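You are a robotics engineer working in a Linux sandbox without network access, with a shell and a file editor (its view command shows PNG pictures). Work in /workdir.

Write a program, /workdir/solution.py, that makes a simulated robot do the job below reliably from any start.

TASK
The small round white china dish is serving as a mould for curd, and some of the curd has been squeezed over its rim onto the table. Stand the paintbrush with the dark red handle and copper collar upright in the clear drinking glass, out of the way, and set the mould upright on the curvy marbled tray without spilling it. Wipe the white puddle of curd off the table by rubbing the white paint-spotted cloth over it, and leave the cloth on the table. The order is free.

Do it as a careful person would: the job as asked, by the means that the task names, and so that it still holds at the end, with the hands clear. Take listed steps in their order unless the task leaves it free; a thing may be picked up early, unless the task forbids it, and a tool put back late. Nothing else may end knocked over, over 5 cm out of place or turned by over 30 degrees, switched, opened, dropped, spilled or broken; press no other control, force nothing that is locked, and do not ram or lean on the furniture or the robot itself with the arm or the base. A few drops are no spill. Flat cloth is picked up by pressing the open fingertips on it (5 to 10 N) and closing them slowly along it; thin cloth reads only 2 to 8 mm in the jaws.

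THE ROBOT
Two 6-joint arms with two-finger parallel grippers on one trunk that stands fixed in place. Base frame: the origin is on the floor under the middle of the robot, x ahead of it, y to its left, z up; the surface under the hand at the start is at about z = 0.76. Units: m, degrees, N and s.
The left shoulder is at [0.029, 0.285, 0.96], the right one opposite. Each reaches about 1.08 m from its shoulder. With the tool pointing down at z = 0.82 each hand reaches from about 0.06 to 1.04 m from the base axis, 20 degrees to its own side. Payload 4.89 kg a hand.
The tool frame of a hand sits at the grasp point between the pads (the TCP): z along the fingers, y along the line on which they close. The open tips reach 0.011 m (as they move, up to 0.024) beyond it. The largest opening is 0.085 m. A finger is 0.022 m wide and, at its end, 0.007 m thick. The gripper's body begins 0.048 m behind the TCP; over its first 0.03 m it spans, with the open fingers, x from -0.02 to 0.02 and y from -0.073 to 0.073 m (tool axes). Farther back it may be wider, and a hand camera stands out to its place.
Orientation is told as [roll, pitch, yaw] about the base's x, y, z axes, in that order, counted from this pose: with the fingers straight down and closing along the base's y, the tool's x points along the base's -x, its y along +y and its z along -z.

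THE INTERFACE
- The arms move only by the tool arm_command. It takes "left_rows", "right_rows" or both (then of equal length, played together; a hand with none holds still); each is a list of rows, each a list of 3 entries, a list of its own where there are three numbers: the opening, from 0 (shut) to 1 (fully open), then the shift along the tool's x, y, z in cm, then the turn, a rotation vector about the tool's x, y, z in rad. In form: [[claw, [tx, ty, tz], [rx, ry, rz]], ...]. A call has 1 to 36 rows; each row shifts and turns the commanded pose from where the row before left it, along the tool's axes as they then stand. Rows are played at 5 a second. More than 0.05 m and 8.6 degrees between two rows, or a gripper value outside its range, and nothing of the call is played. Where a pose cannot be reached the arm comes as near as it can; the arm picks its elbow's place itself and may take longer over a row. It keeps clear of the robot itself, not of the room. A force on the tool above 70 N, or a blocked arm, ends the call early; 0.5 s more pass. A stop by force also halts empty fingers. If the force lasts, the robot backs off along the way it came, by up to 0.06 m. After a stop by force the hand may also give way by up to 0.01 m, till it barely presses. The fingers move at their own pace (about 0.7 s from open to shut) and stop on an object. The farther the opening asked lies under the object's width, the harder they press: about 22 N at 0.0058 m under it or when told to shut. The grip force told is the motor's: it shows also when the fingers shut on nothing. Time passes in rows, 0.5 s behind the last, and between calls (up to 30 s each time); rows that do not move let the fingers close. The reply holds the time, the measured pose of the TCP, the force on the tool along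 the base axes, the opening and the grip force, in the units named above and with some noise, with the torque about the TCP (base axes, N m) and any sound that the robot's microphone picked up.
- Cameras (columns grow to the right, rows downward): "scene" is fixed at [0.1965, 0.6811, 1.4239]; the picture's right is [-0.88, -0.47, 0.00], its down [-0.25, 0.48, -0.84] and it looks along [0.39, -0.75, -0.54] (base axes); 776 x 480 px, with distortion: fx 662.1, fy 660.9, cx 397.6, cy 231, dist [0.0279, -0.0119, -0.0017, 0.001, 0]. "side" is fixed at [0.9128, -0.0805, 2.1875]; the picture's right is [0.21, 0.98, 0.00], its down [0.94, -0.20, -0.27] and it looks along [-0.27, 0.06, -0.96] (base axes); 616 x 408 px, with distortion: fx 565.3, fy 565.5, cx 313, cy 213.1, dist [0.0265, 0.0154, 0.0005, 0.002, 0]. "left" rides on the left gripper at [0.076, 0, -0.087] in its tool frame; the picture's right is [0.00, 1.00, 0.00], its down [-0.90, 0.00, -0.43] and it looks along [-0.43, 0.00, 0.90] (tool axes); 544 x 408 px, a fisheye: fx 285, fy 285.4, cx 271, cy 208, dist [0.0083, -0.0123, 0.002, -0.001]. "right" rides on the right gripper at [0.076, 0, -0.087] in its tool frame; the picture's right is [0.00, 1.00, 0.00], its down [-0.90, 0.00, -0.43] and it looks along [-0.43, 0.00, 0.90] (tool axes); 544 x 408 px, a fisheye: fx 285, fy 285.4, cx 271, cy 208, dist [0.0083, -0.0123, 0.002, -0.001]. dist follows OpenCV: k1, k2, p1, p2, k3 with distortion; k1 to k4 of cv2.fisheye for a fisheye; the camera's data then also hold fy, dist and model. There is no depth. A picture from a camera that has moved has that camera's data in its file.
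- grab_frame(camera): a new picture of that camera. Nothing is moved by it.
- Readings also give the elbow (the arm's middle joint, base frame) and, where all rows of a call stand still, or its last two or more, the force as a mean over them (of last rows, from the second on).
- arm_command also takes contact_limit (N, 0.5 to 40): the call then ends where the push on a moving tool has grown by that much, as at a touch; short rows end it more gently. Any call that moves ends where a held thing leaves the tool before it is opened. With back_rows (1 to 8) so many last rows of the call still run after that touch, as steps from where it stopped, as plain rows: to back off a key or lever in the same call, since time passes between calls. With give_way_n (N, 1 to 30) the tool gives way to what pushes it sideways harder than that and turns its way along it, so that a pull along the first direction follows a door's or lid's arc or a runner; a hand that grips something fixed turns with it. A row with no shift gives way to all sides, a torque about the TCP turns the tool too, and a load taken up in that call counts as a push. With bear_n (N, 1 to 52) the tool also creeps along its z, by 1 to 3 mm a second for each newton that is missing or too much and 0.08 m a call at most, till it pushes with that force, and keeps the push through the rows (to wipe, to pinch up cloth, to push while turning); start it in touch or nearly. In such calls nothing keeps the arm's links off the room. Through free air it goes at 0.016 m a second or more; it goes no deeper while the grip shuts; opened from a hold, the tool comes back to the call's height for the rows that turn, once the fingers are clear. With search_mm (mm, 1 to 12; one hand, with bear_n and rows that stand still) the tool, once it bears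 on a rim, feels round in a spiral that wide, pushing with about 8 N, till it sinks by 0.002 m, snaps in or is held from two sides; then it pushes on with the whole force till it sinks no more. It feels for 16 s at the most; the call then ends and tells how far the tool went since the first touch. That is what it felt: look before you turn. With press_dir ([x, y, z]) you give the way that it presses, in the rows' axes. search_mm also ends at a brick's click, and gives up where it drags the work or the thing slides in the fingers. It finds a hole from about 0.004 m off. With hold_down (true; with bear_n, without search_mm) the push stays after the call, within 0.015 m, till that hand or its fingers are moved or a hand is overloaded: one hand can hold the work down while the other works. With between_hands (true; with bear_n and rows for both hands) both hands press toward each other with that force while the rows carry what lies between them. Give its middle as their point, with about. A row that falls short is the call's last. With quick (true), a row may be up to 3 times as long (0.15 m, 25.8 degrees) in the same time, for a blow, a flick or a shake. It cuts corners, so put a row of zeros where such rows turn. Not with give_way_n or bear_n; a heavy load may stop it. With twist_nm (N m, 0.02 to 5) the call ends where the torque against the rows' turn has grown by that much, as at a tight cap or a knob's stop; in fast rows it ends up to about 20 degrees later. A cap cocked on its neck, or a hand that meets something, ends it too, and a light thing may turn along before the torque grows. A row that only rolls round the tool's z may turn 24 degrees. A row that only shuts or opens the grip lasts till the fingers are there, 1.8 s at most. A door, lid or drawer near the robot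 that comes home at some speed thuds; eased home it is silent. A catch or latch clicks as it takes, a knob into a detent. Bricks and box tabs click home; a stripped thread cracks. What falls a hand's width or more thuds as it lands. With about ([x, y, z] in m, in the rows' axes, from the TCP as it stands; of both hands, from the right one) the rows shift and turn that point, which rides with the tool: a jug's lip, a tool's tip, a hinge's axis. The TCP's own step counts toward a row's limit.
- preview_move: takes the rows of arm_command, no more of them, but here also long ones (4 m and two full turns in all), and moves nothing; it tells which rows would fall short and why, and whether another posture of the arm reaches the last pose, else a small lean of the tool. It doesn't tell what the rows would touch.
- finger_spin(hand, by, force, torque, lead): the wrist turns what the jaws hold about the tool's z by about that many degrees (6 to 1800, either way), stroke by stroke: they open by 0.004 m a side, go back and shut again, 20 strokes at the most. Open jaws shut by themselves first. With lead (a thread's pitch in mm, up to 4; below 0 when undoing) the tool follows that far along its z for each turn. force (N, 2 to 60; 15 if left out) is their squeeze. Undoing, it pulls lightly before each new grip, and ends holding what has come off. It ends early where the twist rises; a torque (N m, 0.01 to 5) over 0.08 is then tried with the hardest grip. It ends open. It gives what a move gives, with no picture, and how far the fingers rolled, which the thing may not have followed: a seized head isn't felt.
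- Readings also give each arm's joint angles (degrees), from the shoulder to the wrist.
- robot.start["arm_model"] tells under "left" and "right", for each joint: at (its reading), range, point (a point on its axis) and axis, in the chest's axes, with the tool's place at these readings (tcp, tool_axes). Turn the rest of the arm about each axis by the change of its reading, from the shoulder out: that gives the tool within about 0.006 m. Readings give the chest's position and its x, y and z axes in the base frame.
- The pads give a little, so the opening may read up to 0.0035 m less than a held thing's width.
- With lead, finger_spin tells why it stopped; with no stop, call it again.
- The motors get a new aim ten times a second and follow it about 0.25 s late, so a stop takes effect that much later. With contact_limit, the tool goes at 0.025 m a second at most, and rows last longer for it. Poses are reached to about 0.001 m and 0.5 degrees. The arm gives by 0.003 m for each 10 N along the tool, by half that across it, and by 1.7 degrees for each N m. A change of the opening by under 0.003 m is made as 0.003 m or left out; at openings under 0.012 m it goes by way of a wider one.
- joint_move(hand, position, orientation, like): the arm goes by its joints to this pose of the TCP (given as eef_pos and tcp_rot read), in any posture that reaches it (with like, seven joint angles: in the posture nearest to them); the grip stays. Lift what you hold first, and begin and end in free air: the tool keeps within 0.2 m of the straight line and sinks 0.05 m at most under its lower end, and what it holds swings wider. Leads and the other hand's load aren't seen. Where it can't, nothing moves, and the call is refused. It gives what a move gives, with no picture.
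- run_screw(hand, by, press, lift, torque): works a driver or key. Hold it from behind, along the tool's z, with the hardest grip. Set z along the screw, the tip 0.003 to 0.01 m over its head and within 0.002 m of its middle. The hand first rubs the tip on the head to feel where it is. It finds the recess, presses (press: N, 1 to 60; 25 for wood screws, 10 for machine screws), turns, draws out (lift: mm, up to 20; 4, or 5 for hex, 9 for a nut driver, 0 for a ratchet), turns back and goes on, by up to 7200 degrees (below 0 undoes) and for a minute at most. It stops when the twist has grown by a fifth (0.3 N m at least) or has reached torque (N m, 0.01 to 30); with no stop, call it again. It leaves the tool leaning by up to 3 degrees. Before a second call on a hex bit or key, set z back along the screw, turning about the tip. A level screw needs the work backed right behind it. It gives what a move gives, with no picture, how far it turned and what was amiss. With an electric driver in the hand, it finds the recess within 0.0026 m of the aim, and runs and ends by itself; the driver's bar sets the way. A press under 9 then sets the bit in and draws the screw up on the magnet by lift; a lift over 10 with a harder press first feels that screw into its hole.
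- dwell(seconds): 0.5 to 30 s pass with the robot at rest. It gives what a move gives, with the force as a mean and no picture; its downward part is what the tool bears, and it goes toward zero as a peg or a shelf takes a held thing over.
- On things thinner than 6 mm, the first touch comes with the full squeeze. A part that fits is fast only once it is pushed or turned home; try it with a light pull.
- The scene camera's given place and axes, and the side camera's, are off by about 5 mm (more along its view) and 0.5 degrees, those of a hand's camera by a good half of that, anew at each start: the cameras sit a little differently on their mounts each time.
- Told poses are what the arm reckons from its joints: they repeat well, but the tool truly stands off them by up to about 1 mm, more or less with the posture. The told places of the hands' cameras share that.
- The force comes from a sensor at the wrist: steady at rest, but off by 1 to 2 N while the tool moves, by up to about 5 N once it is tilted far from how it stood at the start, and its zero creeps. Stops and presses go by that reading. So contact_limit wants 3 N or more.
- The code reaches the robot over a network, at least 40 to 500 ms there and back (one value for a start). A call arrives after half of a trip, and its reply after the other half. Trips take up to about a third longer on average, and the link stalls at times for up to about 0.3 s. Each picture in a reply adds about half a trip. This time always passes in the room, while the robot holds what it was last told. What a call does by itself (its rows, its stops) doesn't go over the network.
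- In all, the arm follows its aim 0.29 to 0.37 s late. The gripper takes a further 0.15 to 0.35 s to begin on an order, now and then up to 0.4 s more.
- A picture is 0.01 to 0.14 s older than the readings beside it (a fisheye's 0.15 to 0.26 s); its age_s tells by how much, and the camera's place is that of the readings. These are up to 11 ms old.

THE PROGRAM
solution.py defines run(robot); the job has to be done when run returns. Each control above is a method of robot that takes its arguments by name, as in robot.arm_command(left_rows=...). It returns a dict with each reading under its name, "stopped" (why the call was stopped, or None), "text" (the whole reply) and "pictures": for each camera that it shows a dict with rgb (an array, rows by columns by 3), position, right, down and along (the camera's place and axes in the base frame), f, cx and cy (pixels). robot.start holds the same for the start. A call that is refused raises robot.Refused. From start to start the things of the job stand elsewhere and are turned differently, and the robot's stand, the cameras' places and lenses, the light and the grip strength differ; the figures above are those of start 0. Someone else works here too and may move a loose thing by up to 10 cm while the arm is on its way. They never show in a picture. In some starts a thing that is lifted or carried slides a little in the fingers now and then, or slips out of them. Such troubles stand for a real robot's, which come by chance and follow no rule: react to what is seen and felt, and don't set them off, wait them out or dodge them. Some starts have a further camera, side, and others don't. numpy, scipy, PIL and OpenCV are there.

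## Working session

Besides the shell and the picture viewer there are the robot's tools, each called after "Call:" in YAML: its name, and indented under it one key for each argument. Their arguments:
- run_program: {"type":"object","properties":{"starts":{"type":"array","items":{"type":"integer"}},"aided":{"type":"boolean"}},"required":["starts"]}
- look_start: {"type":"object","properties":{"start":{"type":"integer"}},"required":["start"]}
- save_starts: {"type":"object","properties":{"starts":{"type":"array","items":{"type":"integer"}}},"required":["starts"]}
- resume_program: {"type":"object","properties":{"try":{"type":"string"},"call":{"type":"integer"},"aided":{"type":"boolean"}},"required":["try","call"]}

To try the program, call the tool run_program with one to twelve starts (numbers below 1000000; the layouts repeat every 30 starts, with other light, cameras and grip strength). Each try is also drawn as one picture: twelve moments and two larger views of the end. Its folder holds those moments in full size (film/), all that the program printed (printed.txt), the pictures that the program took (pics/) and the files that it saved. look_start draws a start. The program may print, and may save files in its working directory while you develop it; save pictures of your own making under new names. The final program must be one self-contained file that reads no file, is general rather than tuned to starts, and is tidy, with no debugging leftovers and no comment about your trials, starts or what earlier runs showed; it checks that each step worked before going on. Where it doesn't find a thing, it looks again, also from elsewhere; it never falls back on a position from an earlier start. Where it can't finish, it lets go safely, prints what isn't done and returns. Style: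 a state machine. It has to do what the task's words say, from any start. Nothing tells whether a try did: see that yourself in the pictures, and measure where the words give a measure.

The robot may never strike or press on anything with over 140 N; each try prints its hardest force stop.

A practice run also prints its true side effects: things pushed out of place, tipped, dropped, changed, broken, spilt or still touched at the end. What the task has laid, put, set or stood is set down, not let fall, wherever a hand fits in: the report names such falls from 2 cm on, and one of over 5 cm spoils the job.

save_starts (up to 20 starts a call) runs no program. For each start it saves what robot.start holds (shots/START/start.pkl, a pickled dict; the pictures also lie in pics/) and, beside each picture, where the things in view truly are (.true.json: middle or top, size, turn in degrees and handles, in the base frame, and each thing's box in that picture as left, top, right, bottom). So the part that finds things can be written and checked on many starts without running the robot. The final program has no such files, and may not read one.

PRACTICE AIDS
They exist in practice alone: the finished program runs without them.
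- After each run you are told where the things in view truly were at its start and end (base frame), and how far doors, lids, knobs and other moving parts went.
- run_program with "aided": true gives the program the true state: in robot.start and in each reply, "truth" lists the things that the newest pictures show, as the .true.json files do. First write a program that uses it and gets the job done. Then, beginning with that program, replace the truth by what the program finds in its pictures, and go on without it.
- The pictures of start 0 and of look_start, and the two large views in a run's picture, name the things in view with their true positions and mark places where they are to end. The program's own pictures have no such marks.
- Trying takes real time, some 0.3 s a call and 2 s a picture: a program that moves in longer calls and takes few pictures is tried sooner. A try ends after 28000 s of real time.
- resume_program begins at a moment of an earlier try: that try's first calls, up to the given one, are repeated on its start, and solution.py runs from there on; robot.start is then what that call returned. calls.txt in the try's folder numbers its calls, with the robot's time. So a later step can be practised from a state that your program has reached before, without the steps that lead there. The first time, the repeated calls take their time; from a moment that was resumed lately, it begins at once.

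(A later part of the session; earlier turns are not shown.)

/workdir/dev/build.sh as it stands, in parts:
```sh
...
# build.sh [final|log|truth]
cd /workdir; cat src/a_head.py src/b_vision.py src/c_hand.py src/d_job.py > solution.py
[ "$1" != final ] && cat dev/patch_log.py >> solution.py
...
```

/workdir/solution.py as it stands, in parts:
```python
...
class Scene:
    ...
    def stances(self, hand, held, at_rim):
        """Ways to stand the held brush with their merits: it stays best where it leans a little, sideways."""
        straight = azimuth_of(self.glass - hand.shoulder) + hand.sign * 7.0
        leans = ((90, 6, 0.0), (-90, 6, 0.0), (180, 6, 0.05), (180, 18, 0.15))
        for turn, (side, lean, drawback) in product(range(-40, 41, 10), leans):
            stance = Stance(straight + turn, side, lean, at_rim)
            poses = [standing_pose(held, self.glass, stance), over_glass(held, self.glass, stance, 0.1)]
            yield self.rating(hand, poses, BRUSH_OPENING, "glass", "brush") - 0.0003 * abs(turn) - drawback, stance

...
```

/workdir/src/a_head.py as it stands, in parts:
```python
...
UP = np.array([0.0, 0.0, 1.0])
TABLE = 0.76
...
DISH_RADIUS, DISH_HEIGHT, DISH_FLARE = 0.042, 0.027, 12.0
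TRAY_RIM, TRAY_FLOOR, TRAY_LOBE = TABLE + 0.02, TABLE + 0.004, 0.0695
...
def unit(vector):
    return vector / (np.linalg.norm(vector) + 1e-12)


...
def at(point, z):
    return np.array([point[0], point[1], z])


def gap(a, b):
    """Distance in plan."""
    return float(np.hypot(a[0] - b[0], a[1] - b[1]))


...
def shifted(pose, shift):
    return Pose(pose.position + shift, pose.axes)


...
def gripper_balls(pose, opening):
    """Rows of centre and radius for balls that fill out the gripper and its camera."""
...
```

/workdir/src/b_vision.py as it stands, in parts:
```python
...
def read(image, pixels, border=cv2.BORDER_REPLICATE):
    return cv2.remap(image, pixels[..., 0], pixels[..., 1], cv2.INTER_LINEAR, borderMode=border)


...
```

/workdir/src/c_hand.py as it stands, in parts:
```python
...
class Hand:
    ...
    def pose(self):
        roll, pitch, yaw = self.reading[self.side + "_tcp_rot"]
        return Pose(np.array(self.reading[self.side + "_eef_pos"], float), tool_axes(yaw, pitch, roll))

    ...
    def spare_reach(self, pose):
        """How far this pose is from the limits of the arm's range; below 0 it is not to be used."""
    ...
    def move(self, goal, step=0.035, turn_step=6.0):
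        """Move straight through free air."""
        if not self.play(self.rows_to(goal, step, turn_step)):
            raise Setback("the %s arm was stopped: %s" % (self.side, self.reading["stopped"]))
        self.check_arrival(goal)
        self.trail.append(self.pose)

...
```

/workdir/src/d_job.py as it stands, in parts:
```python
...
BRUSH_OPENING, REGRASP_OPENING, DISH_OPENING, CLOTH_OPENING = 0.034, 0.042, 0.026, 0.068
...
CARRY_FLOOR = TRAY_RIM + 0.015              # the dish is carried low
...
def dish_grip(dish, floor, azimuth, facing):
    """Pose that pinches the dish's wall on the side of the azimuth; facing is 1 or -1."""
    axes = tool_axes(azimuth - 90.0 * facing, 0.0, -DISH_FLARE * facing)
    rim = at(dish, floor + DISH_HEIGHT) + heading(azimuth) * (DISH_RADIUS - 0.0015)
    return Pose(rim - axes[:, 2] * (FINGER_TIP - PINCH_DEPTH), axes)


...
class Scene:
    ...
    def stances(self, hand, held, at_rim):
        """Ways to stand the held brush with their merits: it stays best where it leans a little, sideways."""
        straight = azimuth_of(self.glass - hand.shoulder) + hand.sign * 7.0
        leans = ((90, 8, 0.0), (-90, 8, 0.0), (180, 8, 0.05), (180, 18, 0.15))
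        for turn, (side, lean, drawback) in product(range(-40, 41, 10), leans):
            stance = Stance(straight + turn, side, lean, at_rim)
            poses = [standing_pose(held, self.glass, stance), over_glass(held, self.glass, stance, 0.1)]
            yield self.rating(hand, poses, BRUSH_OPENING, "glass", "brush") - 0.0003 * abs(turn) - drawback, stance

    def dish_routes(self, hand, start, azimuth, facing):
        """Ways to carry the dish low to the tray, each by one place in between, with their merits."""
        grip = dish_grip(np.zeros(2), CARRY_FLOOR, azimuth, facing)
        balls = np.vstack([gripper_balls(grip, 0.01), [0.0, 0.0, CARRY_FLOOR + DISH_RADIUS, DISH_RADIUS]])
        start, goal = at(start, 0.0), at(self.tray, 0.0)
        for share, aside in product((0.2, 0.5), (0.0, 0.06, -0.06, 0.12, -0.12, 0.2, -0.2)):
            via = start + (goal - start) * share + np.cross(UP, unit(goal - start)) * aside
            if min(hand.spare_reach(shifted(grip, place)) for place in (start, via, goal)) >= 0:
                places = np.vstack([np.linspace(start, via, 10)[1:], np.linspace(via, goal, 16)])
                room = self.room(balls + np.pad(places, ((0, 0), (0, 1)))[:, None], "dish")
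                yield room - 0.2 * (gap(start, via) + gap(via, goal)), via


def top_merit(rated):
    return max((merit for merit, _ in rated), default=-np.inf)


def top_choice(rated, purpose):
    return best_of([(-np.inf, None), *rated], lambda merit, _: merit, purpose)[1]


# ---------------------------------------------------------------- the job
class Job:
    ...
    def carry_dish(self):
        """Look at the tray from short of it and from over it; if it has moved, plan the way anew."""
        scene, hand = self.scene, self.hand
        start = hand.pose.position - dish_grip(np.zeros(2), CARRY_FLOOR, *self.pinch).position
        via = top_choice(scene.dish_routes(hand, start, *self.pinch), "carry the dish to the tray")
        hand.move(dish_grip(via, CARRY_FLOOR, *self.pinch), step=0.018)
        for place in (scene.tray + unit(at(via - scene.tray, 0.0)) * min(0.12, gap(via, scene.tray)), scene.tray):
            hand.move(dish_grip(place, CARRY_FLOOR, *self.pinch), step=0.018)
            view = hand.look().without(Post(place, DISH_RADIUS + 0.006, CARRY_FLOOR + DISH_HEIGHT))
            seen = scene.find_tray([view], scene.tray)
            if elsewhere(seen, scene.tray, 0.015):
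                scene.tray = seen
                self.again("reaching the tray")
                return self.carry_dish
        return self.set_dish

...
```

Call:
run_program:
  starts: [71,72,73,74,75,76]
  aided: true

```text
start 71: the program ran to its end; ended at 619 s after 310 calls; force stops 0; side effects: none; picture: runs/016_start71/film.png
truly, at the start (base frame, m): dark red round brush middle [0.846, 0.162, 0.782], turned -2.0 degrees; water glass middle [0.819, -0.249, 0.806], turned 77.0 degrees; china mixing dish middle [0.401, -0.181, 0.773], turned 80.0 degrees; marbled tray middle [0.901, 0.166, 0.77], turned -90.0 degrees; blotting cloth middle [0.688, -0.037, 0.763], its own corners [[0.596, 0.042, 0.763], [0.608, -0.125, 0.763], [0.775, -0.114, 0.766], [0.763, 0.052, 0.763]], 100% lying open; white table top [0.825, 0.35, 0.76], turned -90.0 degrees; blue grey paint pan middle [0.644, 0.3, 0.766], turned -101.0 degrees; lamp black paint pan middle [0.637, 0.262, 0.766], turned -101.0 degrees; burnt sienna paint pan middle [0.651, 0.338, 0.766], turned -101.0 degrees; rose paint pan middle [0.682, 0.293, 0.766], turned -101.0 degrees; violet paint pan middle [0.675, 0.255, 0.766], turned -101.0 degrees; scarlet paint pan middle [0.69, 0.331, 0.766], turned -101.0 degrees; sap green paint pan middle [0.658, 0.376, 0.766], turned -101.0 degrees; folding palette middle [0.674, 0.353, 0.766], turned -101.0 degrees; orange paint pan middle [0.697, 0.368, 0.766], turned -101.0 degrees; turquoise paint pan middle [0.666, 0.414, 0.766], turned -101.0 degrees
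truly, at the end (base frame, m): dark red round brush middle [0.832, -0.259, 0.843], turned 164.0 degrees; water glass middle [0.815, -0.241, 0.806], turned 74.0 degrees; china mixing dish middle [0.401, -0.181, 0.773], turned 80.0 degrees; marbled tray middle [0.901, 0.166, 0.77], turned -90.0 degrees; blotting cloth middle [0.688, -0.037, 0.763], its own corners [[0.596, 0.042, 0.763], [0.608, -0.125, 0.763], [0.775, -0.114, 0.766], [0.763, 0.052, 0.763]], 100% lying open; white table top [0.825, 0.35, 0.76], turned -90.0 degrees; brush tuft middle [0.933, -0.36, 0.919], turned to 0.0 degrees (shut 0.0, open 75.0); long-haired rigger brush middle [0.924, -0.296, 0.838], turned 79.0 degrees; fine detail brush middle [0.95, -0.284, 0.837], turned -41.0 degrees; fat wash brush middle [0.942, -0.309, 0.84], turned -153.0 degrees; brush pot middle [0.94, -0.295, 0.812], turned -90.0 degrees; indigo ink cap middle [1.06, -0.17, 0.812], turned -90.0 degrees; indigo ink bottle middle [1.06, -0.17, 0.787], turned -90.0 degrees; sepia ink cap middle [1.09, -0.09, 0.812], turned -90.0 degrees; sepia ink bottle middle [1.09, -0.09, 0.787], turned -90.0 degrees; water mister trigger middle [1.18, -0.271, 0.94], turned to -0.0 degrees (shut 0.0, open 20.0)
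truly, parts that move: brush tuft turns from 0 (shut) to 75 (open) degrees: 0 at the start, 0 to 0 on the way, 0 at the end; palette lid turns from 0 (shut) to 180 (open) degrees: 180 at the start, 180 to 180 on the way, 180 at the end; pad cover turns from 0 (shut) to 184 (open) degrees: -0 at the start, -0 to -0 on the way, -0 at the end; water mister trigger turns from 0 (shut) to 20 (open) degrees: -0 at the start, -0 to -0 on the way, -0 at the end; brush tuft turns from 0 (shut) to 75 (open) degrees: 0.6 at the start, 0.6 to 0.6 on the way, 0.6 at the end; brush tuft turns from 0 (shut) to 75 (open) degrees: 0 at the start, 0 to 0 on the way, 0 at the end; brush tuft turns from 0 (shut) to 75 (open) degrees: 0.2 at the start, 0.2 to 0.2 on the way, 0.2 at the end; brush tuft turns from 0 (shut) to 75 (open) degrees: 0.2 at the start, 0.2 to 0.2 on the way, 0.2 at the end
stand [14, 0] -90 -> 38; stand [14, -5] 90 -> 38; stand [6, 0] 90 -> 6; stand [10, 0] 90 -> 38; stand [6, 3] 90 -> 38; stand [14, 3] 90 -> 38; stand [10, -5] -90 -> 38; stand [10, 3] 90 -> 10; stand [6, -5] -90 -> 38; The brush stands in the glass, but leans by 40 degrees

start 72: the program ran to its end; ended at 576 s after 303 calls; force stops 0; side effects: none; picture: runs/016_start72/film.png
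truly, at the start (base frame, m): dark red round brush middle [0.796, 0.162, 0.782], turned -2.0 degrees; water glass middle [0.792, -0.107, 0.806], turned -74.0 degrees; china mixing dish middle [0.589, -0.305, 0.773], turned -109.0 degrees; marbled tray middle [0.851, 0.166, 0.77], turned -90.0 degrees; blotting cloth middle [0.638, -0.037, 0.763], its own corners [[0.546, 0.042, 0.763], [0.558, -0.125, 0.763], [0.725, -0.114, 0.766], [0.713, 0.052, 0.763]], 100% lying open; white table top [0.775, 0.35, 0.76], turned -90.0 degrees; lamp black paint pan middle [0.587, 0.262, 0.766], turned -101.0 degrees; blue grey paint pan middle [0.594, 0.3, 0.766], turned -101.0 degrees; violet paint pan middle [0.625, 0.255, 0.766], turned -101.0 degrees; rose paint pan middle [0.632, 0.293, 0.766], turned -101.0 degrees; burnt sienna paint pan middle [0.601, 0.338, 0.766], turned -101.0 degrees; scarlet paint pan middle [0.64, 0.331, 0.766], turned -101.0 degrees; folding palette middle [0.624, 0.353, 0.766], turned -101.0 degrees; sap green paint pan middle [0.608, 0.376, 0.766], turned -101.0 degrees; orange paint pan middle [0.647, 0.368, 0.766], turned -101.0 degrees; turquoise paint pan middle [0.616, 0.414, 0.766], turned -101.0 degrees
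truly, at the end (base frame, m): dark red round brush middle [0.787, -0.064, 0.843], turned 171.0 degrees; water glass middle [0.795, -0.087, 0.806], turned -73.0 degrees; china mixing dish middle [0.589, -0.305, 0.773], turned -109.0 degrees; marbled tray middle [0.851, 0.166, 0.77], turned -90.0 degrees; blotting cloth middle [0.638, -0.037, 0.763], its own corners [[0.546, 0.042, 0.763], [0.558, -0.125, 0.763], [0.725, -0.114, 0.766], [0.713, 0.052, 0.763]], 100% lying open; white table top [0.775, 0.35, 0.76], turned -90.0 degrees; brush tuft middle [0.757, -0.014, 0.917], turned to 0.2 degrees (shut 0.0, open 75.0); brush tuft middle [0.829, -0.267, 0.915], turned to 0.6 degrees (shut 0.0, open 75.0); pink peony candle middle [0.89, 0.158, 0.793], turned -70.0 degrees; long-haired rigger brush middle [0.876, -0.293, 0.837], turned 95.0 degrees; fine detail brush middle [0.9, -0.284, 0.837], turned -41.0 degrees; indigo ink cap middle [1.01, -0.17, 0.812], turned -90.0 degrees; sepia ink cap middle [1.04, -0.09, 0.812], turned -90.0 degrees; fat wash brush middle [0.892, -0.309, 0.84], turned -153.0 degrees; brush tuft middle [0.882, -0.36, 0.919], turned to 0.0 degrees (shut 0.0, open 75.0); brush pot middle [0.89, -0.295, 0.812], turned -90.0 degrees
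truly, parts that move: brush tuft turns from 0 (shut) to 75 (open) degrees: 0.6 at the start, 0.6 to 0.6 on the way, 0.6 at the end; brush tuft turns from 0 (shut) to 75 (open) degrees: 0 at the start, 0 to 0 on the way, 0 at the end; water mister trigger turns from 0 (shut) to 20 (open) degrees: -0 at the start, -0 to -0 on the way, -0 at the end; pad cover turns from 0 (shut) to 184 (open) degrees: -0 at the start, -0 to -0 on the way, -0 at the end; palette lid turns from 0 (shut) to 180 (open) degrees: 180 at the start, 180 to 180 on the way, 180 at the end; brush tuft turns from 0 (shut) to 75 (open) degrees: 0 at the start, 0 to 0.6 on the way, 0.6 at the end; brush tuft turns from 0 (shut) to 75 (open) degrees: -0.1 at the start, -0.1 to -0.1 on the way, -0.1 at the end; brush tuft turns from 0 (shut) to 75 (open) degrees: -0.1 at the start, -0.1 to -0.1 on the way, -0.1 at the end
stand [10, 0] 90 -> 10; stand [10, -5] 90 -> 39; stand [10, 3] 90 -> 10; stand [6, 3] 90 -> 6; stand [6, 0] 90 -> 6; stand [14, -5] 90 -> 38; stand [14, 0] 90 -> 38; stand [14, 3] 90 -> 38; stand [6, -5] 90 -> 38; The brush stands in the glass, but leans by 35 degrees

start 73: the program ran to its end; ended at 612 s after 299 calls; force stops 0; side effects: none; picture: runs/016_start73/film.png
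truly, at the start (base frame, m): dark red round brush middle [0.846, 0.162, 0.782], turned -2.0 degrees; water glass middle [0.89, -0.083, 0.806], turned -85.0 degrees; china mixing dish middle [0.578, -0.286, 0.773], turned 112.0 degrees; marbled tray middle [0.901, 0.166, 0.77], turned -90.0 degrees; blotting cloth middle [0.688, -0.037, 0.763], its own corners [[0.596, 0.042, 0.763], [0.608, -0.125, 0.763], [0.775, -0.114, 0.766], [0.763, 0.052, 0.763]], 100% lying open; white table top [0.825, 0.35, 0.76], turned -90.0 degrees; lamp black paint pan middle [0.637, 0.262, 0.766], turned -101.0 degrees; blue grey paint pan middle [0.644, 0.3, 0.766], turned -101.0 degrees; burnt sienna paint pan middle [0.651, 0.338, 0.766], turned -101.0 degrees; violet paint pan middle [0.675, 0.255, 0.766], turned -101.0 degrees; rose paint pan middle [0.682, 0.293, 0.766], turned -101.0 degrees; sap green paint pan middle [0.658, 0.376, 0.766], turned -101.0 degrees; scarlet paint pan middle [0.69, 0.331, 0.766], turned -101.0 degrees; folding palette middle [0.674, 0.353, 0.766], turned -101.0 degrees; orange paint pan middle [0.697, 0.368, 0.766], turned -101.0 degrees; turquoise paint pan middle [0.666, 0.414, 0.766], turned -101.0 degrees
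truly, at the end (base frame, m): dark red round brush middle [0.902, -0.038, 0.86], turned -165.0 degrees; water glass middle [0.889, -0.07, 0.806], turned -85.0 degrees; china mixing dish middle [0.578, -0.286, 0.773], turned 112.0 degrees; marbled tray middle [0.901, 0.166, 0.77], turned -90.0 degrees; blotting cloth middle [0.688, -0.037, 0.763], its own corners [[0.596, 0.042, 0.763], [0.608, -0.125, 0.763], [0.775, -0.114, 0.766], [0.763, 0.052, 0.763]], 100% lying open; white table top [0.825, 0.35, 0.76], turned -90.0 degrees; brush tuft middle [0.907, -0.022, 0.953], turned to -0.0 degrees (shut 0.0, open 75.0); pink peony candle middle [0.94, 0.158, 0.793], turned -70.0 degrees; sepia ink cap middle [1.09, -0.09, 0.812], turned -90.0 degrees; indigo ink cap middle [1.06, -0.17, 0.812], turned -90.0 degrees; long-haired rigger brush middle [0.926, -0.293, 0.837], turned 95.0 degrees; fine detail brush middle [0.95, -0.284, 0.837], turned -41.0 degrees; sepia ink bottle middle [1.09, -0.09, 0.787], turned -90.0 degrees; indigo ink bottle middle [1.06, -0.17, 0.787], turned -90.0 degrees; fat wash brush middle [0.942, -0.309, 0.84], turned -153.0 degrees; brush pot middle [0.94, -0.295, 0.812], turned -90.0 degrees
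truly, parts that move: brush tuft turns from 0 (shut) to 75 (open) degrees: 0 at the start, -0.2 to 0 on the way, -0 at the end; palette lid turns from 0 (shut) to 180 (open) degrees: 180 at the start, 180 to 180 on the way, 180 at the end; pad cover turns from 0 (shut) to 184 (open) degrees: -0 at the start, -0 to -0 on the way, -0 at the end; brush tuft turns from 0 (shut) to 75 (open) degrees: 0 at the start, 0 to 0 on the way, 0 at the end; brush tuft turns from 0 (shut) to 75 (open) degrees: 0 at the start, 0 to 0 on the way, 0 at the end; brush tuft turns from 0 (shut) to 75 (open) degrees: 0 at the start, 0 to 0 on the way, 0 at the end; brush tuft turns from 0 (shut) to 75 (open) degrees: 0.6 at the start, 0.6 to 0.6 on the way, 0.6 at the end; brush tuft turns from 0 (shut) to 75 (open) degrees: -0 at the start, -0 to -0 on the way, -0 at the end
stand [6, 0] 90 -> 6; stand [14, 0] 90 -> 14; stand [10, 3] 90 -> 11; stand [10, -5] 90 -> 12; stand [6, 3] 90 -> 38; stand [14, 3] 90 -> 38; stand [14, -5] 90 -> 38; stand [6, -5] 90 -> 38; stand [10, 0] 90 -> 10; The brush stands in the glass, but leans by 11 degrees

start 74: the program ran to its end; ended at 608 s after 296 calls; force stops 0; side effects: none; picture: runs/016_start74/film.png
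truly, at the start (base frame, m): dark red round brush middle [0.796, 0.212, 0.782], turned -2.0 degrees; water glass middle [0.684, -0.169, 0.806], turned -171.0 degrees; china mixing dish middle [0.396, -0.263, 0.773], turned -1.0 degrees; marbled tray middle [0.851, 0.216, 0.77], turned -90.0 degrees; blotting cloth middle [0.638, 0.013, 0.763], its own corners [[0.546, 0.092, 0.763], [0.558, -0.075, 0.763], [0.725, -0.064, 0.766], [0.713, 0.102, 0.763]], 100% lying open; white table top [0.775, 0.4, 0.76], turned -90.0 degrees; violet paint pan middle [0.625, 0.305, 0.766], turned -101.0 degrees; lamp black paint pan middle [0.587, 0.312, 0.766], turned -101.0 degrees; rose paint pan middle [0.632, 0.343, 0.766], turned -101.0 degrees; blue grey paint pan middle [0.594, 0.35, 0.766], turned -101.0 degrees; scarlet paint pan middle [0.64, 0.381, 0.766], turned -101.0 degrees; burnt sienna paint pan middle [0.601, 0.388, 0.766], turned -101.0 degrees; folding palette middle [0.624, 0.403, 0.766], turned -101.0 degrees; orange paint pan middle [0.647, 0.418, 0.766], turned -101.0 degrees; sap green paint pan middle [0.609, 0.426, 0.766], turned -101.0 degrees; palette lid middle [0.713, 0.386, 0.762], turned to 180.0 degrees (shut 0.0, open 180.0)
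truly, at the end (base frame, m): dark red round brush middle [0.691, -0.136, 0.843], turned -134.0 degrees; water glass middle [0.689, -0.161, 0.806], turned -174.0 degrees; china mixing dish middle [0.396, -0.263, 0.773], turned -1.0 degrees; marbled tray middle [0.851, 0.216, 0.77], turned -90.0 degrees; blotting cloth middle [0.638, 0.013, 0.763], its own corners [[0.546, 0.092, 0.763], [0.558, -0.075, 0.763], [0.725, -0.064, 0.766], [0.713, 0.102, 0.763]], 100% lying open; white table top [0.775, 0.4, 0.76], turned -90.0 degrees; brush tuft middle [0.689, -0.078, 0.917], turned to -0.2 degrees (shut 0.0, open 75.0); brush tuft middle [0.829, -0.217, 0.915], turned to 0.6 degrees (shut 0.0, open 75.0); long-haired rigger brush middle [0.876, -0.243, 0.837], turned 95.0 degrees; brush tuft middle [0.883, -0.31, 0.919], turned to 0.0 degrees (shut 0.0, open 75.0); fine detail brush middle [0.9, -0.234, 0.837], turned -41.0 degrees; fat wash brush middle [0.892, -0.259, 0.84], turned -153.0 degrees; brush pot middle [0.89, -0.245, 0.812], turned -90.0 degrees; indigo ink cap middle [1.01, -0.12, 0.812], turned -90.0 degrees; indigo ink bottle middle [1.01, -0.12, 0.787], turned -90.0 degrees; sepia ink cap middle [1.04, -0.04, 0.812], turned -90.0 degrees
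truly, parts that move: palette lid turns from 0 (shut) to 180 (open) degrees: 180 at the start, 180 to 180 on the way, 180 at the end; brush tuft turns from 0 (shut) to 75 (open) degrees: 0.6 at the start, 0.6 to 0.6 on the way, 0.6 at the end; brush tuft turns from 0 (shut) to 75 (open) degrees: 0 at the start, 0 to 0 on the way, 0 at the end; water mister trigger turns from 0 (shut) to 20 (open) degrees: -0 at the start, -0 to -0 on the way, -0 at the end; pad cover turns from 0 (shut) to 184 (open) degrees: -0 at the start, -0 to -0 on the way, -0 at the end; brush tuft turns from 0 (shut) to 75 (open) degrees: 0 at the start, 0 to 0 on the way, 0 at the end; brush tuft turns from 0 (shut) to 75 (open) degrees: 0 at the start, 0 to 0.6 on the way, 0.6 at the end; brush tuft turns from 0 (shut) to 75 (open) degrees: 0 at the start, 0 to 0 on the way, 0 at the end
stand [6, -5] 90 -> 38; stand [6, 3] 90 -> 6; stand [14, 3] 90 -> 39; stand [14, 0] 90 -> 38; stand [6, 0] 90 -> 6; stand [10, 0] 90 -> 10; stand [10, -5] 90 -> 36; stand [10, 3] 90 -> 10; stand [14, -5] 90 -> 38; The brush stands in the glass, but leans by 37 degrees

start 75: the program ran to its end; ended at 573 s after 298 calls; force stops 0; side effects: none; picture: runs/016_start75/film.png
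truly, at the start (base frame, m): dark red round brush middle [0.746, 0.162, 0.782], turned -2.0 degrees; water glass middle [0.828, 0.0, 0.806], turned 102.0 degrees; china mixing dish middle [0.347, -0.174, 0.773], turned 54.0 degrees; marbled tray middle [0.801, 0.166, 0.77], turned -90.0 degrees; blotting cloth middle [0.588, -0.037, 0.763], its own corners [[0.496, 0.042, 0.763], [0.508, -0.125, 0.763], [0.675, -0.114, 0.766], [0.663, 0.052, 0.763]], 100% lying open; white table top [0.725, 0.35, 0.76], turned -90.0 degrees; brush tuft middle [0.779, -0.267, 0.915], turned to 0.6 degrees (shut 0.0, open 75.0); brush tuft middle [0.832, -0.36, 0.919], turned to 0.0 degrees (shut 0.0, open 75.0); lamp black paint pan middle [0.537, 0.262, 0.766], turned -101.0 degrees; violet paint pan middle [0.575, 0.255, 0.766], turned -101.0 degrees; blue grey paint pan middle [0.544, 0.3, 0.766], turned -101.0 degrees; long-haired rigger brush middle [0.826, -0.293, 0.837], turned 95.0 degrees; rose paint pan middle [0.582, 0.293, 0.766], turned -101.0 degrees; burnt sienna paint pan middle [0.551, 0.338, 0.766], turned -101.0 degrees; fat wash brush middle [0.842, -0.309, 0.84], turned -153.0 degrees; scarlet paint pan middle [0.59, 0.331, 0.766], turned -101.0 degrees
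truly, at the end (base frame, m): dark red round brush middle [0.798, -0.025, 0.844], turned 168.0 degrees; water glass middle [0.823, -0.017, 0.806], turned 98.0 degrees; china mixing dish middle [0.347, -0.174, 0.773], turned 54.0 degrees; marbled tray middle [0.801, 0.166, 0.77], turned -90.0 degrees; blotting cloth middle [0.588, -0.037, 0.763], its own corners [[0.496, 0.042, 0.763], [0.508, -0.125, 0.763], [0.675, -0.114, 0.766], [0.663, 0.052, 0.763]], 100% lying open; white table top [0.725, 0.35, 0.76], turned -90.0 degrees; brush tuft middle [0.753, -0.06, 0.919], turned to 0.1 degrees (shut 0.0, open 75.0); pink peony candle middle [0.84, 0.158, 0.793], turned -70.0 degrees; brush tuft middle [0.779, -0.267, 0.915], turned to 0.6 degrees (shut 0.0, open 75.0); sepia ink cap middle [0.99, -0.09, 0.812], turned -90.0 degrees; sepia ink bottle middle [0.99, -0.09, 0.787], turned -90.0 degrees; indigo ink cap middle [0.96, -0.17, 0.812], turned -90.0 degrees; black round brush middle [0.755, 0.294, 0.774], turned -57.0 degrees; indigo ink bottle middle [0.96, -0.17, 0.787], turned -90.0 degrees; fine detail brush middle [0.85, -0.284, 0.837], turned -41.0 degrees; long-haired rigger brush middle [0.826, -0.293, 0.837], turned 95.0 degrees
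truly, parts that move: brush tuft turns from 0 (shut) to 75 (open) degrees: 0.6 at the start, 0.6 to 0.6 on the way, 0.6 at the end; brush tuft turns from 0 (shut) to 75 (open) degrees: 0 at the start, 0 to 0 on the way, 0 at the end; pad cover turns from 0 (shut) to 184 (open) degrees: -0 at the start, -0 to -0 on the way, -0 at the end; palette lid turns from 0 (shut) to 180 (open) degrees: 180 at the start, 180 to 180 on the way, 180 at the end; water mister trigger turns from 0 (shut) to 20 (open) degrees: -0 at the start, -0 to -0 on the way, -0 at the end; brush tuft turns from 0 (shut) to 75 (open) degrees: 0 at the start, 0 to 0.6 on the way, 0.6 at the end; brush tuft turns from 0 (shut) to 75 (open) degrees: 0.2 at the start, 0.2 to 0.2 on the way, 0.2 at the end; brush tuft turns from 0 (shut) to 75 (open) degrees: 0 at the start, 0 to 0 on the way, 0 at the end
stand [6, 0] -90 -> 6; stand [6, 3] -90 -> 38; stand [10, 0] 90 -> 11; stand [10, 3] -90 -> 39; stand [14, 3] 90 -> 38; stand [6, -5] 90 -> 39; stand [10, -5] -90 -> 38; stand [14, -5] -90 -> 38; stand [14, 0] -90 -> 37; The brush stands in the glass, but leans by 35 degrees

start 76: the program ran to its end; ended at 616 s after 306 calls; force stops 0; side effects: none; picture: runs/016_start76/film.png
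truly, at the start (base frame, m): dark red round brush middle [0.796, 0.162, 0.782], turned -2.0 degrees; water glass middle [0.89, -0.195, 0.806], turned 81.0 degrees; china mixing dish middle [0.509, -0.321, 0.773], turned -46.0 degrees; marbled tray middle [0.851, 0.166, 0.77], turned -90.0 degrees; blotting cloth middle [0.638, -0.037, 0.763], its own corners [[0.546, 0.042, 0.763], [0.558, -0.125, 0.763], [0.725, -0.114, 0.766], [0.713, 0.052, 0.763]], 100% lying open; white table top [0.775, 0.35, 0.76], turned -90.0 degrees; brush tuft middle [0.882, -0.36, 0.919], turned to 0.0 degrees (shut 0.0, open 75.0); violet paint pan middle [0.625, 0.255, 0.766], turned -101.0 degrees; lamp black paint pan middle [0.587, 0.262, 0.766], turned -101.0 degrees; rose paint pan middle [0.632, 0.293, 0.766], turned -101.0 degrees; blue grey paint pan middle [0.594, 0.3, 0.766], turned -101.0 degrees; scarlet paint pan middle [0.64, 0.331, 0.766], turned -101.0 degrees; burnt sienna paint pan middle [0.601, 0.338, 0.766], turned -101.0 degrees; folding palette middle [0.624, 0.353, 0.766], turned -101.0 degrees; orange paint pan middle [0.647, 0.368, 0.766], turned -101.0 degrees; palette lid middle [0.713, 0.336, 0.762], turned to 180.0 degrees (shut 0.0, open 180.0)
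truly, at the end (base frame, m): dark red round brush middle [0.893, -0.146, 0.86], turned 91.0 degrees; water glass middle [0.89, -0.18, 0.806], turned 87.0 degrees; china mixing dish middle [0.509, -0.321, 0.773], turned -46.0 degrees; marbled tray middle [0.851, 0.166, 0.77], turned -90.0 degrees; blotting cloth middle [0.638, -0.037, 0.763], its own corners [[0.546, 0.042, 0.763], [0.558, -0.125, 0.763], [0.725, -0.114, 0.766], [0.713, 0.052, 0.763]], 100% lying open; white table top [0.775, 0.35, 0.76], turned -90.0 degrees; brush tuft middle [0.895, -0.136, 0.954], turned to 0.0 degrees (shut 0.0, open 75.0); fine detail brush middle [0.9, -0.284, 0.837], turned -41.0 degrees; long-haired rigger brush middle [0.876, -0.293, 0.837], turned 95.0 degrees; brush tuft middle [0.883, -0.36, 0.919], turned to 0.0 degrees (shut 0.0, open 75.0); fat wash brush middle [0.892, -0.309, 0.84], turned -153.0 degrees; indigo ink cap middle [1.01, -0.17, 0.812], turned -90.0 degrees; sepia ink cap middle [1.04, -0.09, 0.812], turned -90.0 degrees; brush pot middle [0.89, -0.295, 0.812], turned -90.0 degrees; indigo ink bottle middle [1.01, -0.17, 0.787], turned -90.0 degrees; sepia ink bottle middle [1.04, -0.09, 0.787], turned -90.0 degrees
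truly, parts that move: brush tuft turns from 0 (shut) to 75 (open) degrees: 0 at the start, 0 to 0 on the way, 0 at the end; palette lid turns from 0 (shut) to 180 (open) degrees: 180 at the start, 180 to 180 on the way, 180 at the end; pad cover turns from 0 (shut) to 184 (open) degrees: -0 at the start, -0 to -0 on the way, -0 at the end; brush tuft turns from 0 (shut) to 75 (open) degrees: 0.6 at the start, 0.6 to 0.6 on the way, 0.6 at the end; brush tuft turns from 0 (shut) to 75 (open) degrees: 0 at the start, 0 to 0 on the way, 0 at the end; water mister trigger turns from 0 (shut) to 20 (open) degrees: -0 at the start, -0 to -0 on the way, -0 at the end; brush tuft turns from 0 (shut) to 75 (open) degrees: -0.1 at the start, -0.1 to -0.1 on the way, -0.1 at the end; brush tuft turns from 0 (shut) to 75 (open) degrees: -0.1 at the start, -0.1 to -0.1 on the way, -0.1 at the end
stand [14, 0] 90 -> 38; stand [6, 3] 90 -> 38; stand [6, -5] 90 -> 38; stand [14, -5] 90 -> 38; stand [10, 3] 90 -> 11; stand [14, 3] 90 -> 38; stand [10, 0] -90 -> 10; stand [10, -5] 90 -> 13; stand [6, 0] 90 -> 6; The brush stands in the glass, but leans by 7 degrees
```

```bash
cd /workdir; python3 - <<'E'
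def sub(p,a,b):
    s=open(p).read(); assert s.count(a)==1,(p,a,s.count(a)); open(p,'w').write(s.replace(a,b))
d='src/d_job.py'
sub(d,"leans = ((90, 6, 0.0), (-90, 6, 0.0), (180, 6, 0.05), (180, 18, 0.15))","leans = ((90, 8, 0.0), (-90, 8, 0.0), (180, 8, 0.05), (180, 18, 0.15))")
E
cat dev/t_plan.py | head -60; timeout 550 python3 dev/t_plan.py 1 | tail -35
```

```text
import sys,time,pickle,json,glob,numpy as np
sys.path[:0]=['/workdir']
exec(''.join(open('/workdir/src/'+f).read() for f in ('a_head.py','b_vision.py','c_hand.py','d_job.py')))
class R: pass
rng=np.random.default_rng(int(sys.argv[1]) if len(sys.argv)>1 else 0); MOVE=len(sys.argv)>1
for n in range(30):
    r=R(); r.start=pickle.load(open(f'/workdir/shots/{n}/start.pkl','rb')); T={}
    for f in glob.glob(f'/workdir/shots/{n}/pics/*.true.json'):
        j=json.load(open(f))
        for t in (j if isinstance(j,list) else j.get('things',j.get('truth'))): T[t['name']]=t
    tab=np.array(T['white table']['top']); J=Job(r); S=J.scene
    if 'water glass' not in T or 'china mixing dish' not in T: print(n,'missing'); continue
    S.glass=np.array(T['water glass']['centre']); S.dish=np.array(T['china mixing dish']['centre'])
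    S.tray=tab+[0.03,-0.184,0]; S.ornament=[Post(tab+[0.105,-0.192,0],0.034,0.82)]; S.clutter=[Post(tab+[0.115,-0.645,0],0.05,0.93)]
    if MOVE:
        for k in ('glass','dish'):
            for _ in range(99):
                p=getattr(S,k)+heading(rng.uniform(0,360))*0.1; o=S.dish if k=='glass' else S.glass
                if gap(p,o)>0.09 and gap(p,S.tray)>0.13 and gap(p,S.clutter[0].centre)>0.1: setattr(S,k,p); break
    brush=Stick(tab+[0.021,-0.188-0.0885,0.022],np.array([0,1.,0])); t0=time.time(); o='%2d'%n
    def merit(hand, tilt):
        grip = brush_grip(brush, tilt)
        return S.rating(hand, [grip, shifted(grip, UP * 0.1)], BRUSH_OPENING, "brush")+ top_merit(S.stances(hand, in_tool(grip, brush), BRUSH_AT_RIM)) + 0.004 * tilt
    try:
        h,tilt=best_of(product(J.hands,(45.,37.,30.,22.)),merit,'brush'); held=in_tool(brush_grip(brush,tilt),brush)
        st=top_choice(S.stances(h,held,0.0345),'stand'); o+=' %s %d az%d side%d lean%d'%(h.side,tilt,*st[:3])
        S.brush=in_base(standing_pose(held,S.glass,st),held)
        def merit(hand, azimuth, facing):
            ends = [dish_grip(place, z + up, azimuth, facing) for (place, z), up in product(((S.dish, TABLE), (S.tray, TRAY_FLOOR)), (0.0, 0.08))]
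            rating = S.rating(hand, ends, DISH_OPENING, "dish")-0.0002 * abs(wrap(azimuth - 90.0 * facing - hand.bearing(S.dish)))
            return rating if rating == -np.inf else rating + top_merit(S.dish_routes(hand, S.dish, azimuth, facing))
        h,az,fa=best_of(product(J.hands,range(0,360,20),(1,-1)),merit,'dish'); via=top_choice(S.dish_routes(h,S.dish,az,fa),'route')
        P=np.vstack([np.linspace(at(S.dish,0),via,30),np.linspace(via,at(S.tray,0),30)]); g=dish_grip(np.zeros(2),CARRY_FLOOR,az,fa)
        o+=' | %s az%d f%d detour %.2f dishgap %.3f gripgap %.3f candle %.3f'%(h.side,az,fa,gap(S.dish,via)+gap(via,S.tray)-gap(S.dish,S.tray),min(gap(p,S.glass) for p in P)-0.0805,min(clearance(gripper_balls(shifted(g,p),0.01),S.posts('dish')) for p in P),clearance(gripper_balls(dish_grip(S.tray,TRAY_FLOOR,az,fa),0.018),S.ornament))
    except Setback as e: o+=' '+str(e)
    print(o,'%.1fs'%(time.time()-t0))
 0 left 45 az-44 side90 lean8 | left az120 f1 detour 0.01 dishgap 0.116 gripgap 0.043 candle 0.044 0.2s
 1 left 45 az-17 side90 lean8 | left az220 f-1 detour 0.00 dishgap 0.136 gripgap 0.159 candle 0.045 0.4s
 2 left 45 az-21 side90 lean8 | left az220 f-1 detour 0.00 dishgap 0.045 gripgap 0.070 candle 0.045 0.3s
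 3 left 45 az-29 side90 lean8 | left az60 f1 detour -0.00 dishgap 0.120 gripgap 0.149 candle 0.023 0.2s
 4 there is no way to brush 0.1s
 5 left 45 az-44 side90 lean8 | left az220 f-1 detour 0.00 dishgap 0.138 gripgap 0.129 candle 0.045 0.3s
 6 left 45 az-25 side90 lean8 | left az220 f-1 detour 0.00 dishgap 0.088 gripgap 0.115 candle 0.045 0.3s
 7 left 45 az-14 side90 lean8 | left az220 f-1 detour -0.00 dishgap 0.121 gripgap 0.152 candle 0.045 0.3s
 8 left 45 az-18 side90 lean8 | left az100 f1 detour 0.00 dishgap 0.110 gripgap 0.148 candle 0.040 0.2s
 9 left 37 az-47 side90 lean8 | left az220 f-1 detour 0.00 dishgap 0.190 gripgap 0.213 candle 0.045 0.4s
10 left 45 az-29 side90 lean8 | left az180 f-1 detour 0.01 dishgap 0.050 gripgap 0.088 candle 0.049 0.2s
11 left 37 az-38 side90 lean8 | left az100 f1 detour 0.00 dishgap 0.316 gripgap 0.354 candle 0.040 0.2s
12 left 45 az-23 side90 lean8 | left az200 f-1 detour 0.06 dishgap 0.040 gripgap 0.059 candle 0.048 0.3s
13 left 37 az-22 side90 lean8 | left az220 f-1 detour 0.00 dishgap 0.192 gripgap 0.212 candle 0.045 0.2s
14 left 45 az-29 side90 lean8 | left az60 f1 detour 0.00 dishgap 0.095 gripgap 0.120 candle 0.023 0.2s
15 left 45 az-26 side90 lean8 | left az80 f1 detour 0.00 dishgap 0.180 gripgap 0.213 candle 0.033 0.3s
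16 there is no way to brush 0.1s
17 left 45 az-30 side90 lean8 | left az200 f-1 detour 0.00 dishgap 0.182 gripgap 0.178 candle 0.048 0.3s
18 left 45 az-32 side90 lean8 | left az80 f1 detour 0.00 dishgap 0.125 gripgap 0.157 candle 0.033 0.2s
19 left 45 az-22 side90 lean8 | left az340 f1 detour 0.00 dishgap 0.146 gripgap 0.085 candle -0.012 0.2s
20 left 45 az-26 side90 lean8 | left az160 f-1 detour 0.00 dishgap 0.169 gripgap 0.207 candle 0.049 0.4s
21 left 45 az-20 side90 lean8 | left az180 f-1 detour 0.00 dishgap 0.076 gripgap 0.117 candle 0.049 0.3s
22 left 45 az-31 side90 lean8 | left az120 f1 detour 0.01 dishgap 0.046 gripgap 0.083 candle 0.044 0.2s
23 left 45 az-29 side90 lean8 | left az40 f1 detour 0.00 dishgap 0.157 gripgap 0.157 candle 0.008 0.2s
24 left 45 az-11 side90 lean8 | left az120 f1 detour 0.00 dishgap 0.071 gripgap 0.110 candle 0.044 0.2s
25 left 45 az-18 side90 lean8 | left az100 f1 detour 0.00 dishgap 0.074 gripgap 0.107 candle 0.040 0.3s
26 left 37 az-19 side90 lean8 | left az80 f1 detour 0.00 dishgap 0.263 gripgap 0.291 candle 0.033 0.2s
27 left 45 az-36 side90 lean8 | left az200 f-1 detour -0.00 dishgap 0.164 gripgap 0.187 candle 0.048 0.3s
28 left 45 az-26 side90 lean8 | left az60 f1 detour -0.00 dishgap 0.139 gripgap 0.158 candle 0.023 0.2s
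29 left 45 az-25 side90 lean8 | left az220 f-1 detour 0.00 dishgap 0.204 gripgap 0.221 candle 0.045 0.3s
```

```bash
cd /workdir; sed -i "s/print(o,'%.1fs'%(time.time()-t0))/print(o,np.round(S.glass[:2],2),np.round(S.dish[:2],2)) if 'no way' in o or 'lean18' in o or 'side180' in o or float(o.split('candle')[1])<0.02 or float(o.split('dishgap')[1].split()[0])<0.02 else None/" dev/t_plan.py; for s in "" 1 2 3 4 5 6; do echo "seed $s"; python3 dev/t_plan.py $s; done
```

```text
seed 
23 left 45 az-23 side90 lean8 | left az40 f1 detour -0.00 dishgap 0.136 gripgap 0.136 candle 0.008 [ 0.88 -0.06] [ 0.28 -0.34]
26 left 45 az-16 side90 lean8 | left az40 f1 detour 0.00 dishgap 0.167 gripgap 0.159 candle 0.008 [0.96 0.03] [ 0.3  -0.32]
seed 1
 4 there is no way to brush [ 1.09 -0.04] [ 0.65 -0.41]
16 there is no way to brush [ 0.98 -0.24] [ 0.61 -0.3 ]
19 left 45 az-22 side90 lean8 | left az340 f1 detour 0.00 dishgap 0.146 gripgap 0.085 candle -0.012 [ 0.87 -0.04] [ 0.24 -0.34]
23 left 45 az-29 side90 lean8 | left az40 f1 detour 0.00 dishgap 0.157 gripgap 0.157 candle 0.008 [ 0.84 -0.15] [ 0.31 -0.44]
seed 2
11 left 37 az-37 side180 lean8 | left az220 f-1 detour 0.00 dishgap 0.367 gripgap 0.320 candle 0.045 [ 0.83 -0.35] [ 0.36 -0.09]
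25 left 37 az-21 side180 lean8 | left az160 f-1 detour 0.00 dishgap 0.206 gripgap 0.223 candle 0.049 [ 1.02 -0.11] [ 0.52 -0.36]
26 left 45 az-21 side90 lean8 there is no way to dish [ 0.97 -0.07] [ 0.21 -0.26]
28 left 45 az-23 side90 lean8 | left az40 f1 detour 0.00 dishgap 0.046 gripgap 0.044 candle 0.008 [ 0.78 -0.01] [ 0.31 -0.4 ]
seed 3
 4 left 45 az-34 side180 lean8 | left az120 f1 detour 0.00 dishgap 0.139 gripgap 0.153 candle 0.044 [ 0.98 -0.15] [ 0.72 -0.25]
 8 left 45 az-20 side90 lean8 | left az40 f1 detour 0.00 dishgap 0.068 gripgap 0.064 candle 0.008 [0.86 0.01] [ 0.26 -0.42]
16 there is no way to brush [ 0.98 -0.24] [ 0.54 -0.22]
19 left 45 az-23 side90 lean8 | left az40 f1 detour 0.00 dishgap 0.135 gripgap 0.134 candle 0.008 [ 0.86 -0.04] [ 0.27 -0.36]
22 left 45 az-37 side180 lean8 | left az200 f-1 detour -0.00 dishgap 0.119 gripgap 0.121 candle 0.048 [ 0.82 -0.33] [ 0.7  -0.17]
23 left 45 az-25 side90 lean8 there is no way to dish [ 0.94 -0.14] [ 0.2  -0.28]
26 left 45 az-18 side180 lean8 | left az100 f1 detour 0.00 dishgap 0.266 gripgap 0.281 candle 0.040 [ 1.03 -0.05] [ 0.28 -0.22]
seed 4
 6 left 37 az-26 side180 lean8 | left az220 f-1 detour 0.00 dishgap 0.258 gripgap 0.247 candle 0.045 [ 0.97 -0.18] [ 0.48 -0.27]
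 7 left 45 az-19 side180 lean8 | left az180 f-1 detour 0.00 dishgap 0.185 gripgap 0.200 candle 0.049 [ 1.02 -0.05] [ 0.65 -0.28]
 8 left 45 az-18 side90 lean8 | left az0 f1 detour 0.00 dishgap 0.122 gripgap 0.074 candle -0.012 [0.93 0.  ] [ 0.24 -0.4 ]
16 there is no way to brush [ 0.98 -0.24] [ 0.41 -0.32]
22 left 45 az-37 side180 lean8 | left az220 f-1 detour 0.00 dishgap 0.234 gripgap 0.216 candle 0.045 [ 0.83 -0.33] [ 0.55 -0.17]
24 left 45 az-17 side180 lean8 | left az220 f-1 detour 0.00 dishgap 0.194 gripgap 0.184 candle 0.045 [ 1.05 -0.04] [ 0.56 -0.2 ]
25 left 45 az-26 side180 lean8 | left az220 f-1 detour 0.00 dishgap 0.212 gripgap 0.202 candle 0.045 [ 0.96 -0.18] [ 0.58 -0.21]
seed 5
 2 left 45 az-18 side180 lean8 | left az80 f1 detour 0.00 dishgap 0.227 gripgap 0.239 candle 0.033 [ 1.03 -0.05] [ 0.35 -0.31]
 4 there is no way to brush [ 1.09 -0.07] [ 0.73 -0.37]
21 left 45 az-12 side180 lean8 | left az180 f-1 detour -0.00 dishgap 0.217 gripgap 0.233 candle 0.049 [1.08 0.05] [ 0.64 -0.27]
23 left 45 az-29 side90 lean8 | left az20 f1 detour 0.00 dishgap 0.162 gripgap 0.141 candle -0.010 [ 0.84 -0.15] [ 0.24 -0.43]
seed 6
 4 there is no way to brush [ 1.05 -0.13] [ 0.75 -0.31]
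16 there is no way to brush [ 0.99 -0.21] [ 0.49 -0.22]
17 left 45 az-26 side180 lean8 | left az220 f-1 detour 0.00 dishgap 0.290 gripgap 0.254 candle 0.045 [ 0.96 -0.17] [ 0.25 -0.02]
21 left 37 az-13 side180 lean8 | left az240 f-1 detour 0.00 dishgap 0.230 gripgap 0.216 candle 0.041 [1.09 0.04] [ 0.59 -0.09]
23 left 45 az-20 side90 lean8 | left az20 f1 detour 0.00 dishgap 0.206 gripgap 0.172 candle -0.010 [ 0.98 -0.06] [ 0.25 -0.43]
28 left 45 az-31 side90 lean8 | left az40 f1 detour 0.04 dishgap 0.054 gripgap 0.065 candle 0.008 [ 0.65 -0.05] [ 0.29 -0.36]
```

```bash
cd /workdir; python3 - <<'E'
def sub(p,a,b):
    s=open(p).read(); assert s.count(a)==1,(p,a,s.count(a)); open(p,'w').write(s.replace(a,b))
d='src/d_job.py'
s=open(d).read()
a=s.index('    def dish_routes('); b=s.index('def top_merit')
s=s[:a]+'''    def dish_routes(self, hand, start, azimuth, facing):
        """Ways to carry the dish low to the tray, with their merits: a place in between, and the pinch from there on."""
        start, goal = at(start, 0.0), at(self.tray, 0.0)
        for turn in (0.0, 40.0, -40.0, 80.0, -80.0):
            pinch = (azimuth + turn, facing)
            ends = [dish_grip(goal, TRAY_FLOOR + up, *pinch) for up in (0.0, 0.08)]
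            ending = self.rating(hand, ends, DISH_OPENING, "dish") - 0.0003 * abs(turn)
            if ending == -np.inf:
                continue
            grips = [dish_grip((0, 0), CARRY_FLOOR, azimuth + part, facing) for part in np.linspace(0, turn, 10)[1:]]
            balls = np.array([[*gripper_balls(grip, 0.01), (0, 0, CARRY_FLOOR + DISH_RADIUS, DISH_RADIUS)] for grip in grips])
            balls = np.vstack([balls, balls[[-1] * 16]])
            for share, aside in product((0.25, 0.5), (0.0, 0.06, -0.06, 0.12, -0.12, 0.2, -0.2)):
                via = start + (goal - start) * share + np.cross(UP, unit(goal - start)) * aside
                places = np.vstack([np.linspace(start, via, 10)[1:], np.linspace(via, goal, 16)])
                if min(hand.spare_reach(shifted(grips[index], places[index])) for index in (3, 8)) >= 0:
                    room = self.room(balls + np.pad(places, ((0, 0), (0, 1)))[:, None], "dish")
                    yield ending + room - 0.2 * (gap(start, via) + gap(via, goal)), (via, pinch)


'''+s[b:]
open(d,'w').write(s)
sub(d,'''            ends = [dish_grip(place, z + up, azimuth, facing)
                    for (place, z), up in product(((dish, floor), (scene.tray, TRAY_FLOOR)), (0.0, 0.08))]
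            rating = scene.rating(hand, ends, DISH_OPENING, "dish")
''','''            grips = [dish_grip(dish, floor + up, azimuth, facing) for up in (0.0, 0.08)]
            rating = scene.rating(hand, grips, DISH_OPENING, "dish")
''')
sub(d,'''        start = hand.pose.position - dish_grip(np.zeros(2), CARRY_FLOOR, *self.pinch).position
        via = top_choice(scene.dish_routes(hand, start, *self.pinch), "carry the dish to the tray")
        hand.move(dish_grip(via, CARRY_FLOOR, *self.pinch), step=0.018)
''','''        start = hand.pose.position - dish_grip((0, 0), CARRY_FLOOR, *self.pinch).position
        via, self.pinch = top_choice(scene.dish_routes(hand, start, *self.pinch), "carry the dish to the tray")
        hand.move(dish_grip(via, CARRY_FLOOR, *self.pinch), step=0.018, turn_step=4.0)
''')
p='dev/t_plan.py'
s=open(p).read()
s=s.replace('for (place, z), up in product(((S.dish, TABLE), (S.tray, TRAY_FLOOR)), (0.0, 0.08))]','for (place, z), up in product(((S.dish, TABLE),), (0.0, 0.08))]')
s=s.replace("via=top_choice(S.dish_routes(h,S.dish,az,fa),'route')","az0=az; via,(az,fa)=top_choice(S.dish_routes(h,S.dish,az,fa),'route'); o+=' az0 %d %.1fs'%(az0,time.time()-t0)")
s=s.replace("if 'no way' in o or","if not MOVE and az0!=az or 'no way' in o or").replace(" or 'side180' in o","")
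open(p,'w').write(s)
E
for s in "" 1 2 3 4 5 6; do (echo "seed $s"; python3 dev/t_plan.py $s) > /tmp/plan_$s.txt & done; wait; cat /tmp/plan_*.txt
```

```text
seed 
 0 left 45 az-38 side90 lean8 az0 200 3.5s | left az200 f-1 detour 0.15 dishgap 0.018 gripgap 0.064 candle 0.048 [ 0.63 -0.16] [ 0.59 -0.28]
 8 left 45 az-24 side90 lean8 az0 60 2.4s | left az100 f1 detour 0.00 dishgap 0.152 gripgap 0.189 candle 0.040 [ 0.88 -0.09] [ 0.32 -0.34]
19 left 45 az-19 side90 lean8 az0 60 2.6s | left az100 f1 detour 0.00 dishgap 0.044 gripgap 0.085 candle 0.040 [0.81 0.04] [ 0.32 -0.28]
23 left 45 az-23 side90 lean8 az0 20 2.3s | left az100 f1 detour 0.00 dishgap 0.136 gripgap 0.174 candle 0.040 [ 0.88 -0.06] [ 0.28 -0.34]
26 left 45 az-16 side90 lean8 az0 40 2.4s | left az120 f1 detour 0.00 dishgap 0.167 gripgap 0.206 candle 0.044 [0.96 0.03] [ 0.3  -0.32]
seed 1
 4 there is no way to brush [ 1.09 -0.04] [ 0.65 -0.41]
16 there is no way to brush [ 0.98 -0.24] [ 0.61 -0.3 ]
19 left 45 az-22 side90 lean8 az0 340 1.0s | left az300 f1 detour 0.00 dishgap 0.146 gripgap 0.079 candle 0.016 [ 0.87 -0.04] [ 0.24 -0.34]
seed 2
26 left 45 az-21 side90 lean8 there is no way to dish [ 0.97 -0.07] [ 0.21 -0.26]
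seed 3
16 there is no way to brush [ 0.98 -0.24] [ 0.54 -0.22]
23 left 45 az-25 side90 lean8 there is no way to dish [ 0.94 -0.14] [ 0.2  -0.28]
seed 4
16 there is no way to brush [ 0.98 -0.24] [ 0.41 -0.32]
seed 5
 4 there is no way to brush [ 1.09 -0.07] [ 0.73 -0.37]
seed 6
 4 there is no way to brush [ 1.05 -0.13] [ 0.75 -0.31]
16 there is no way to brush [ 0.99 -0.21] [ 0.49 -0.22]
```

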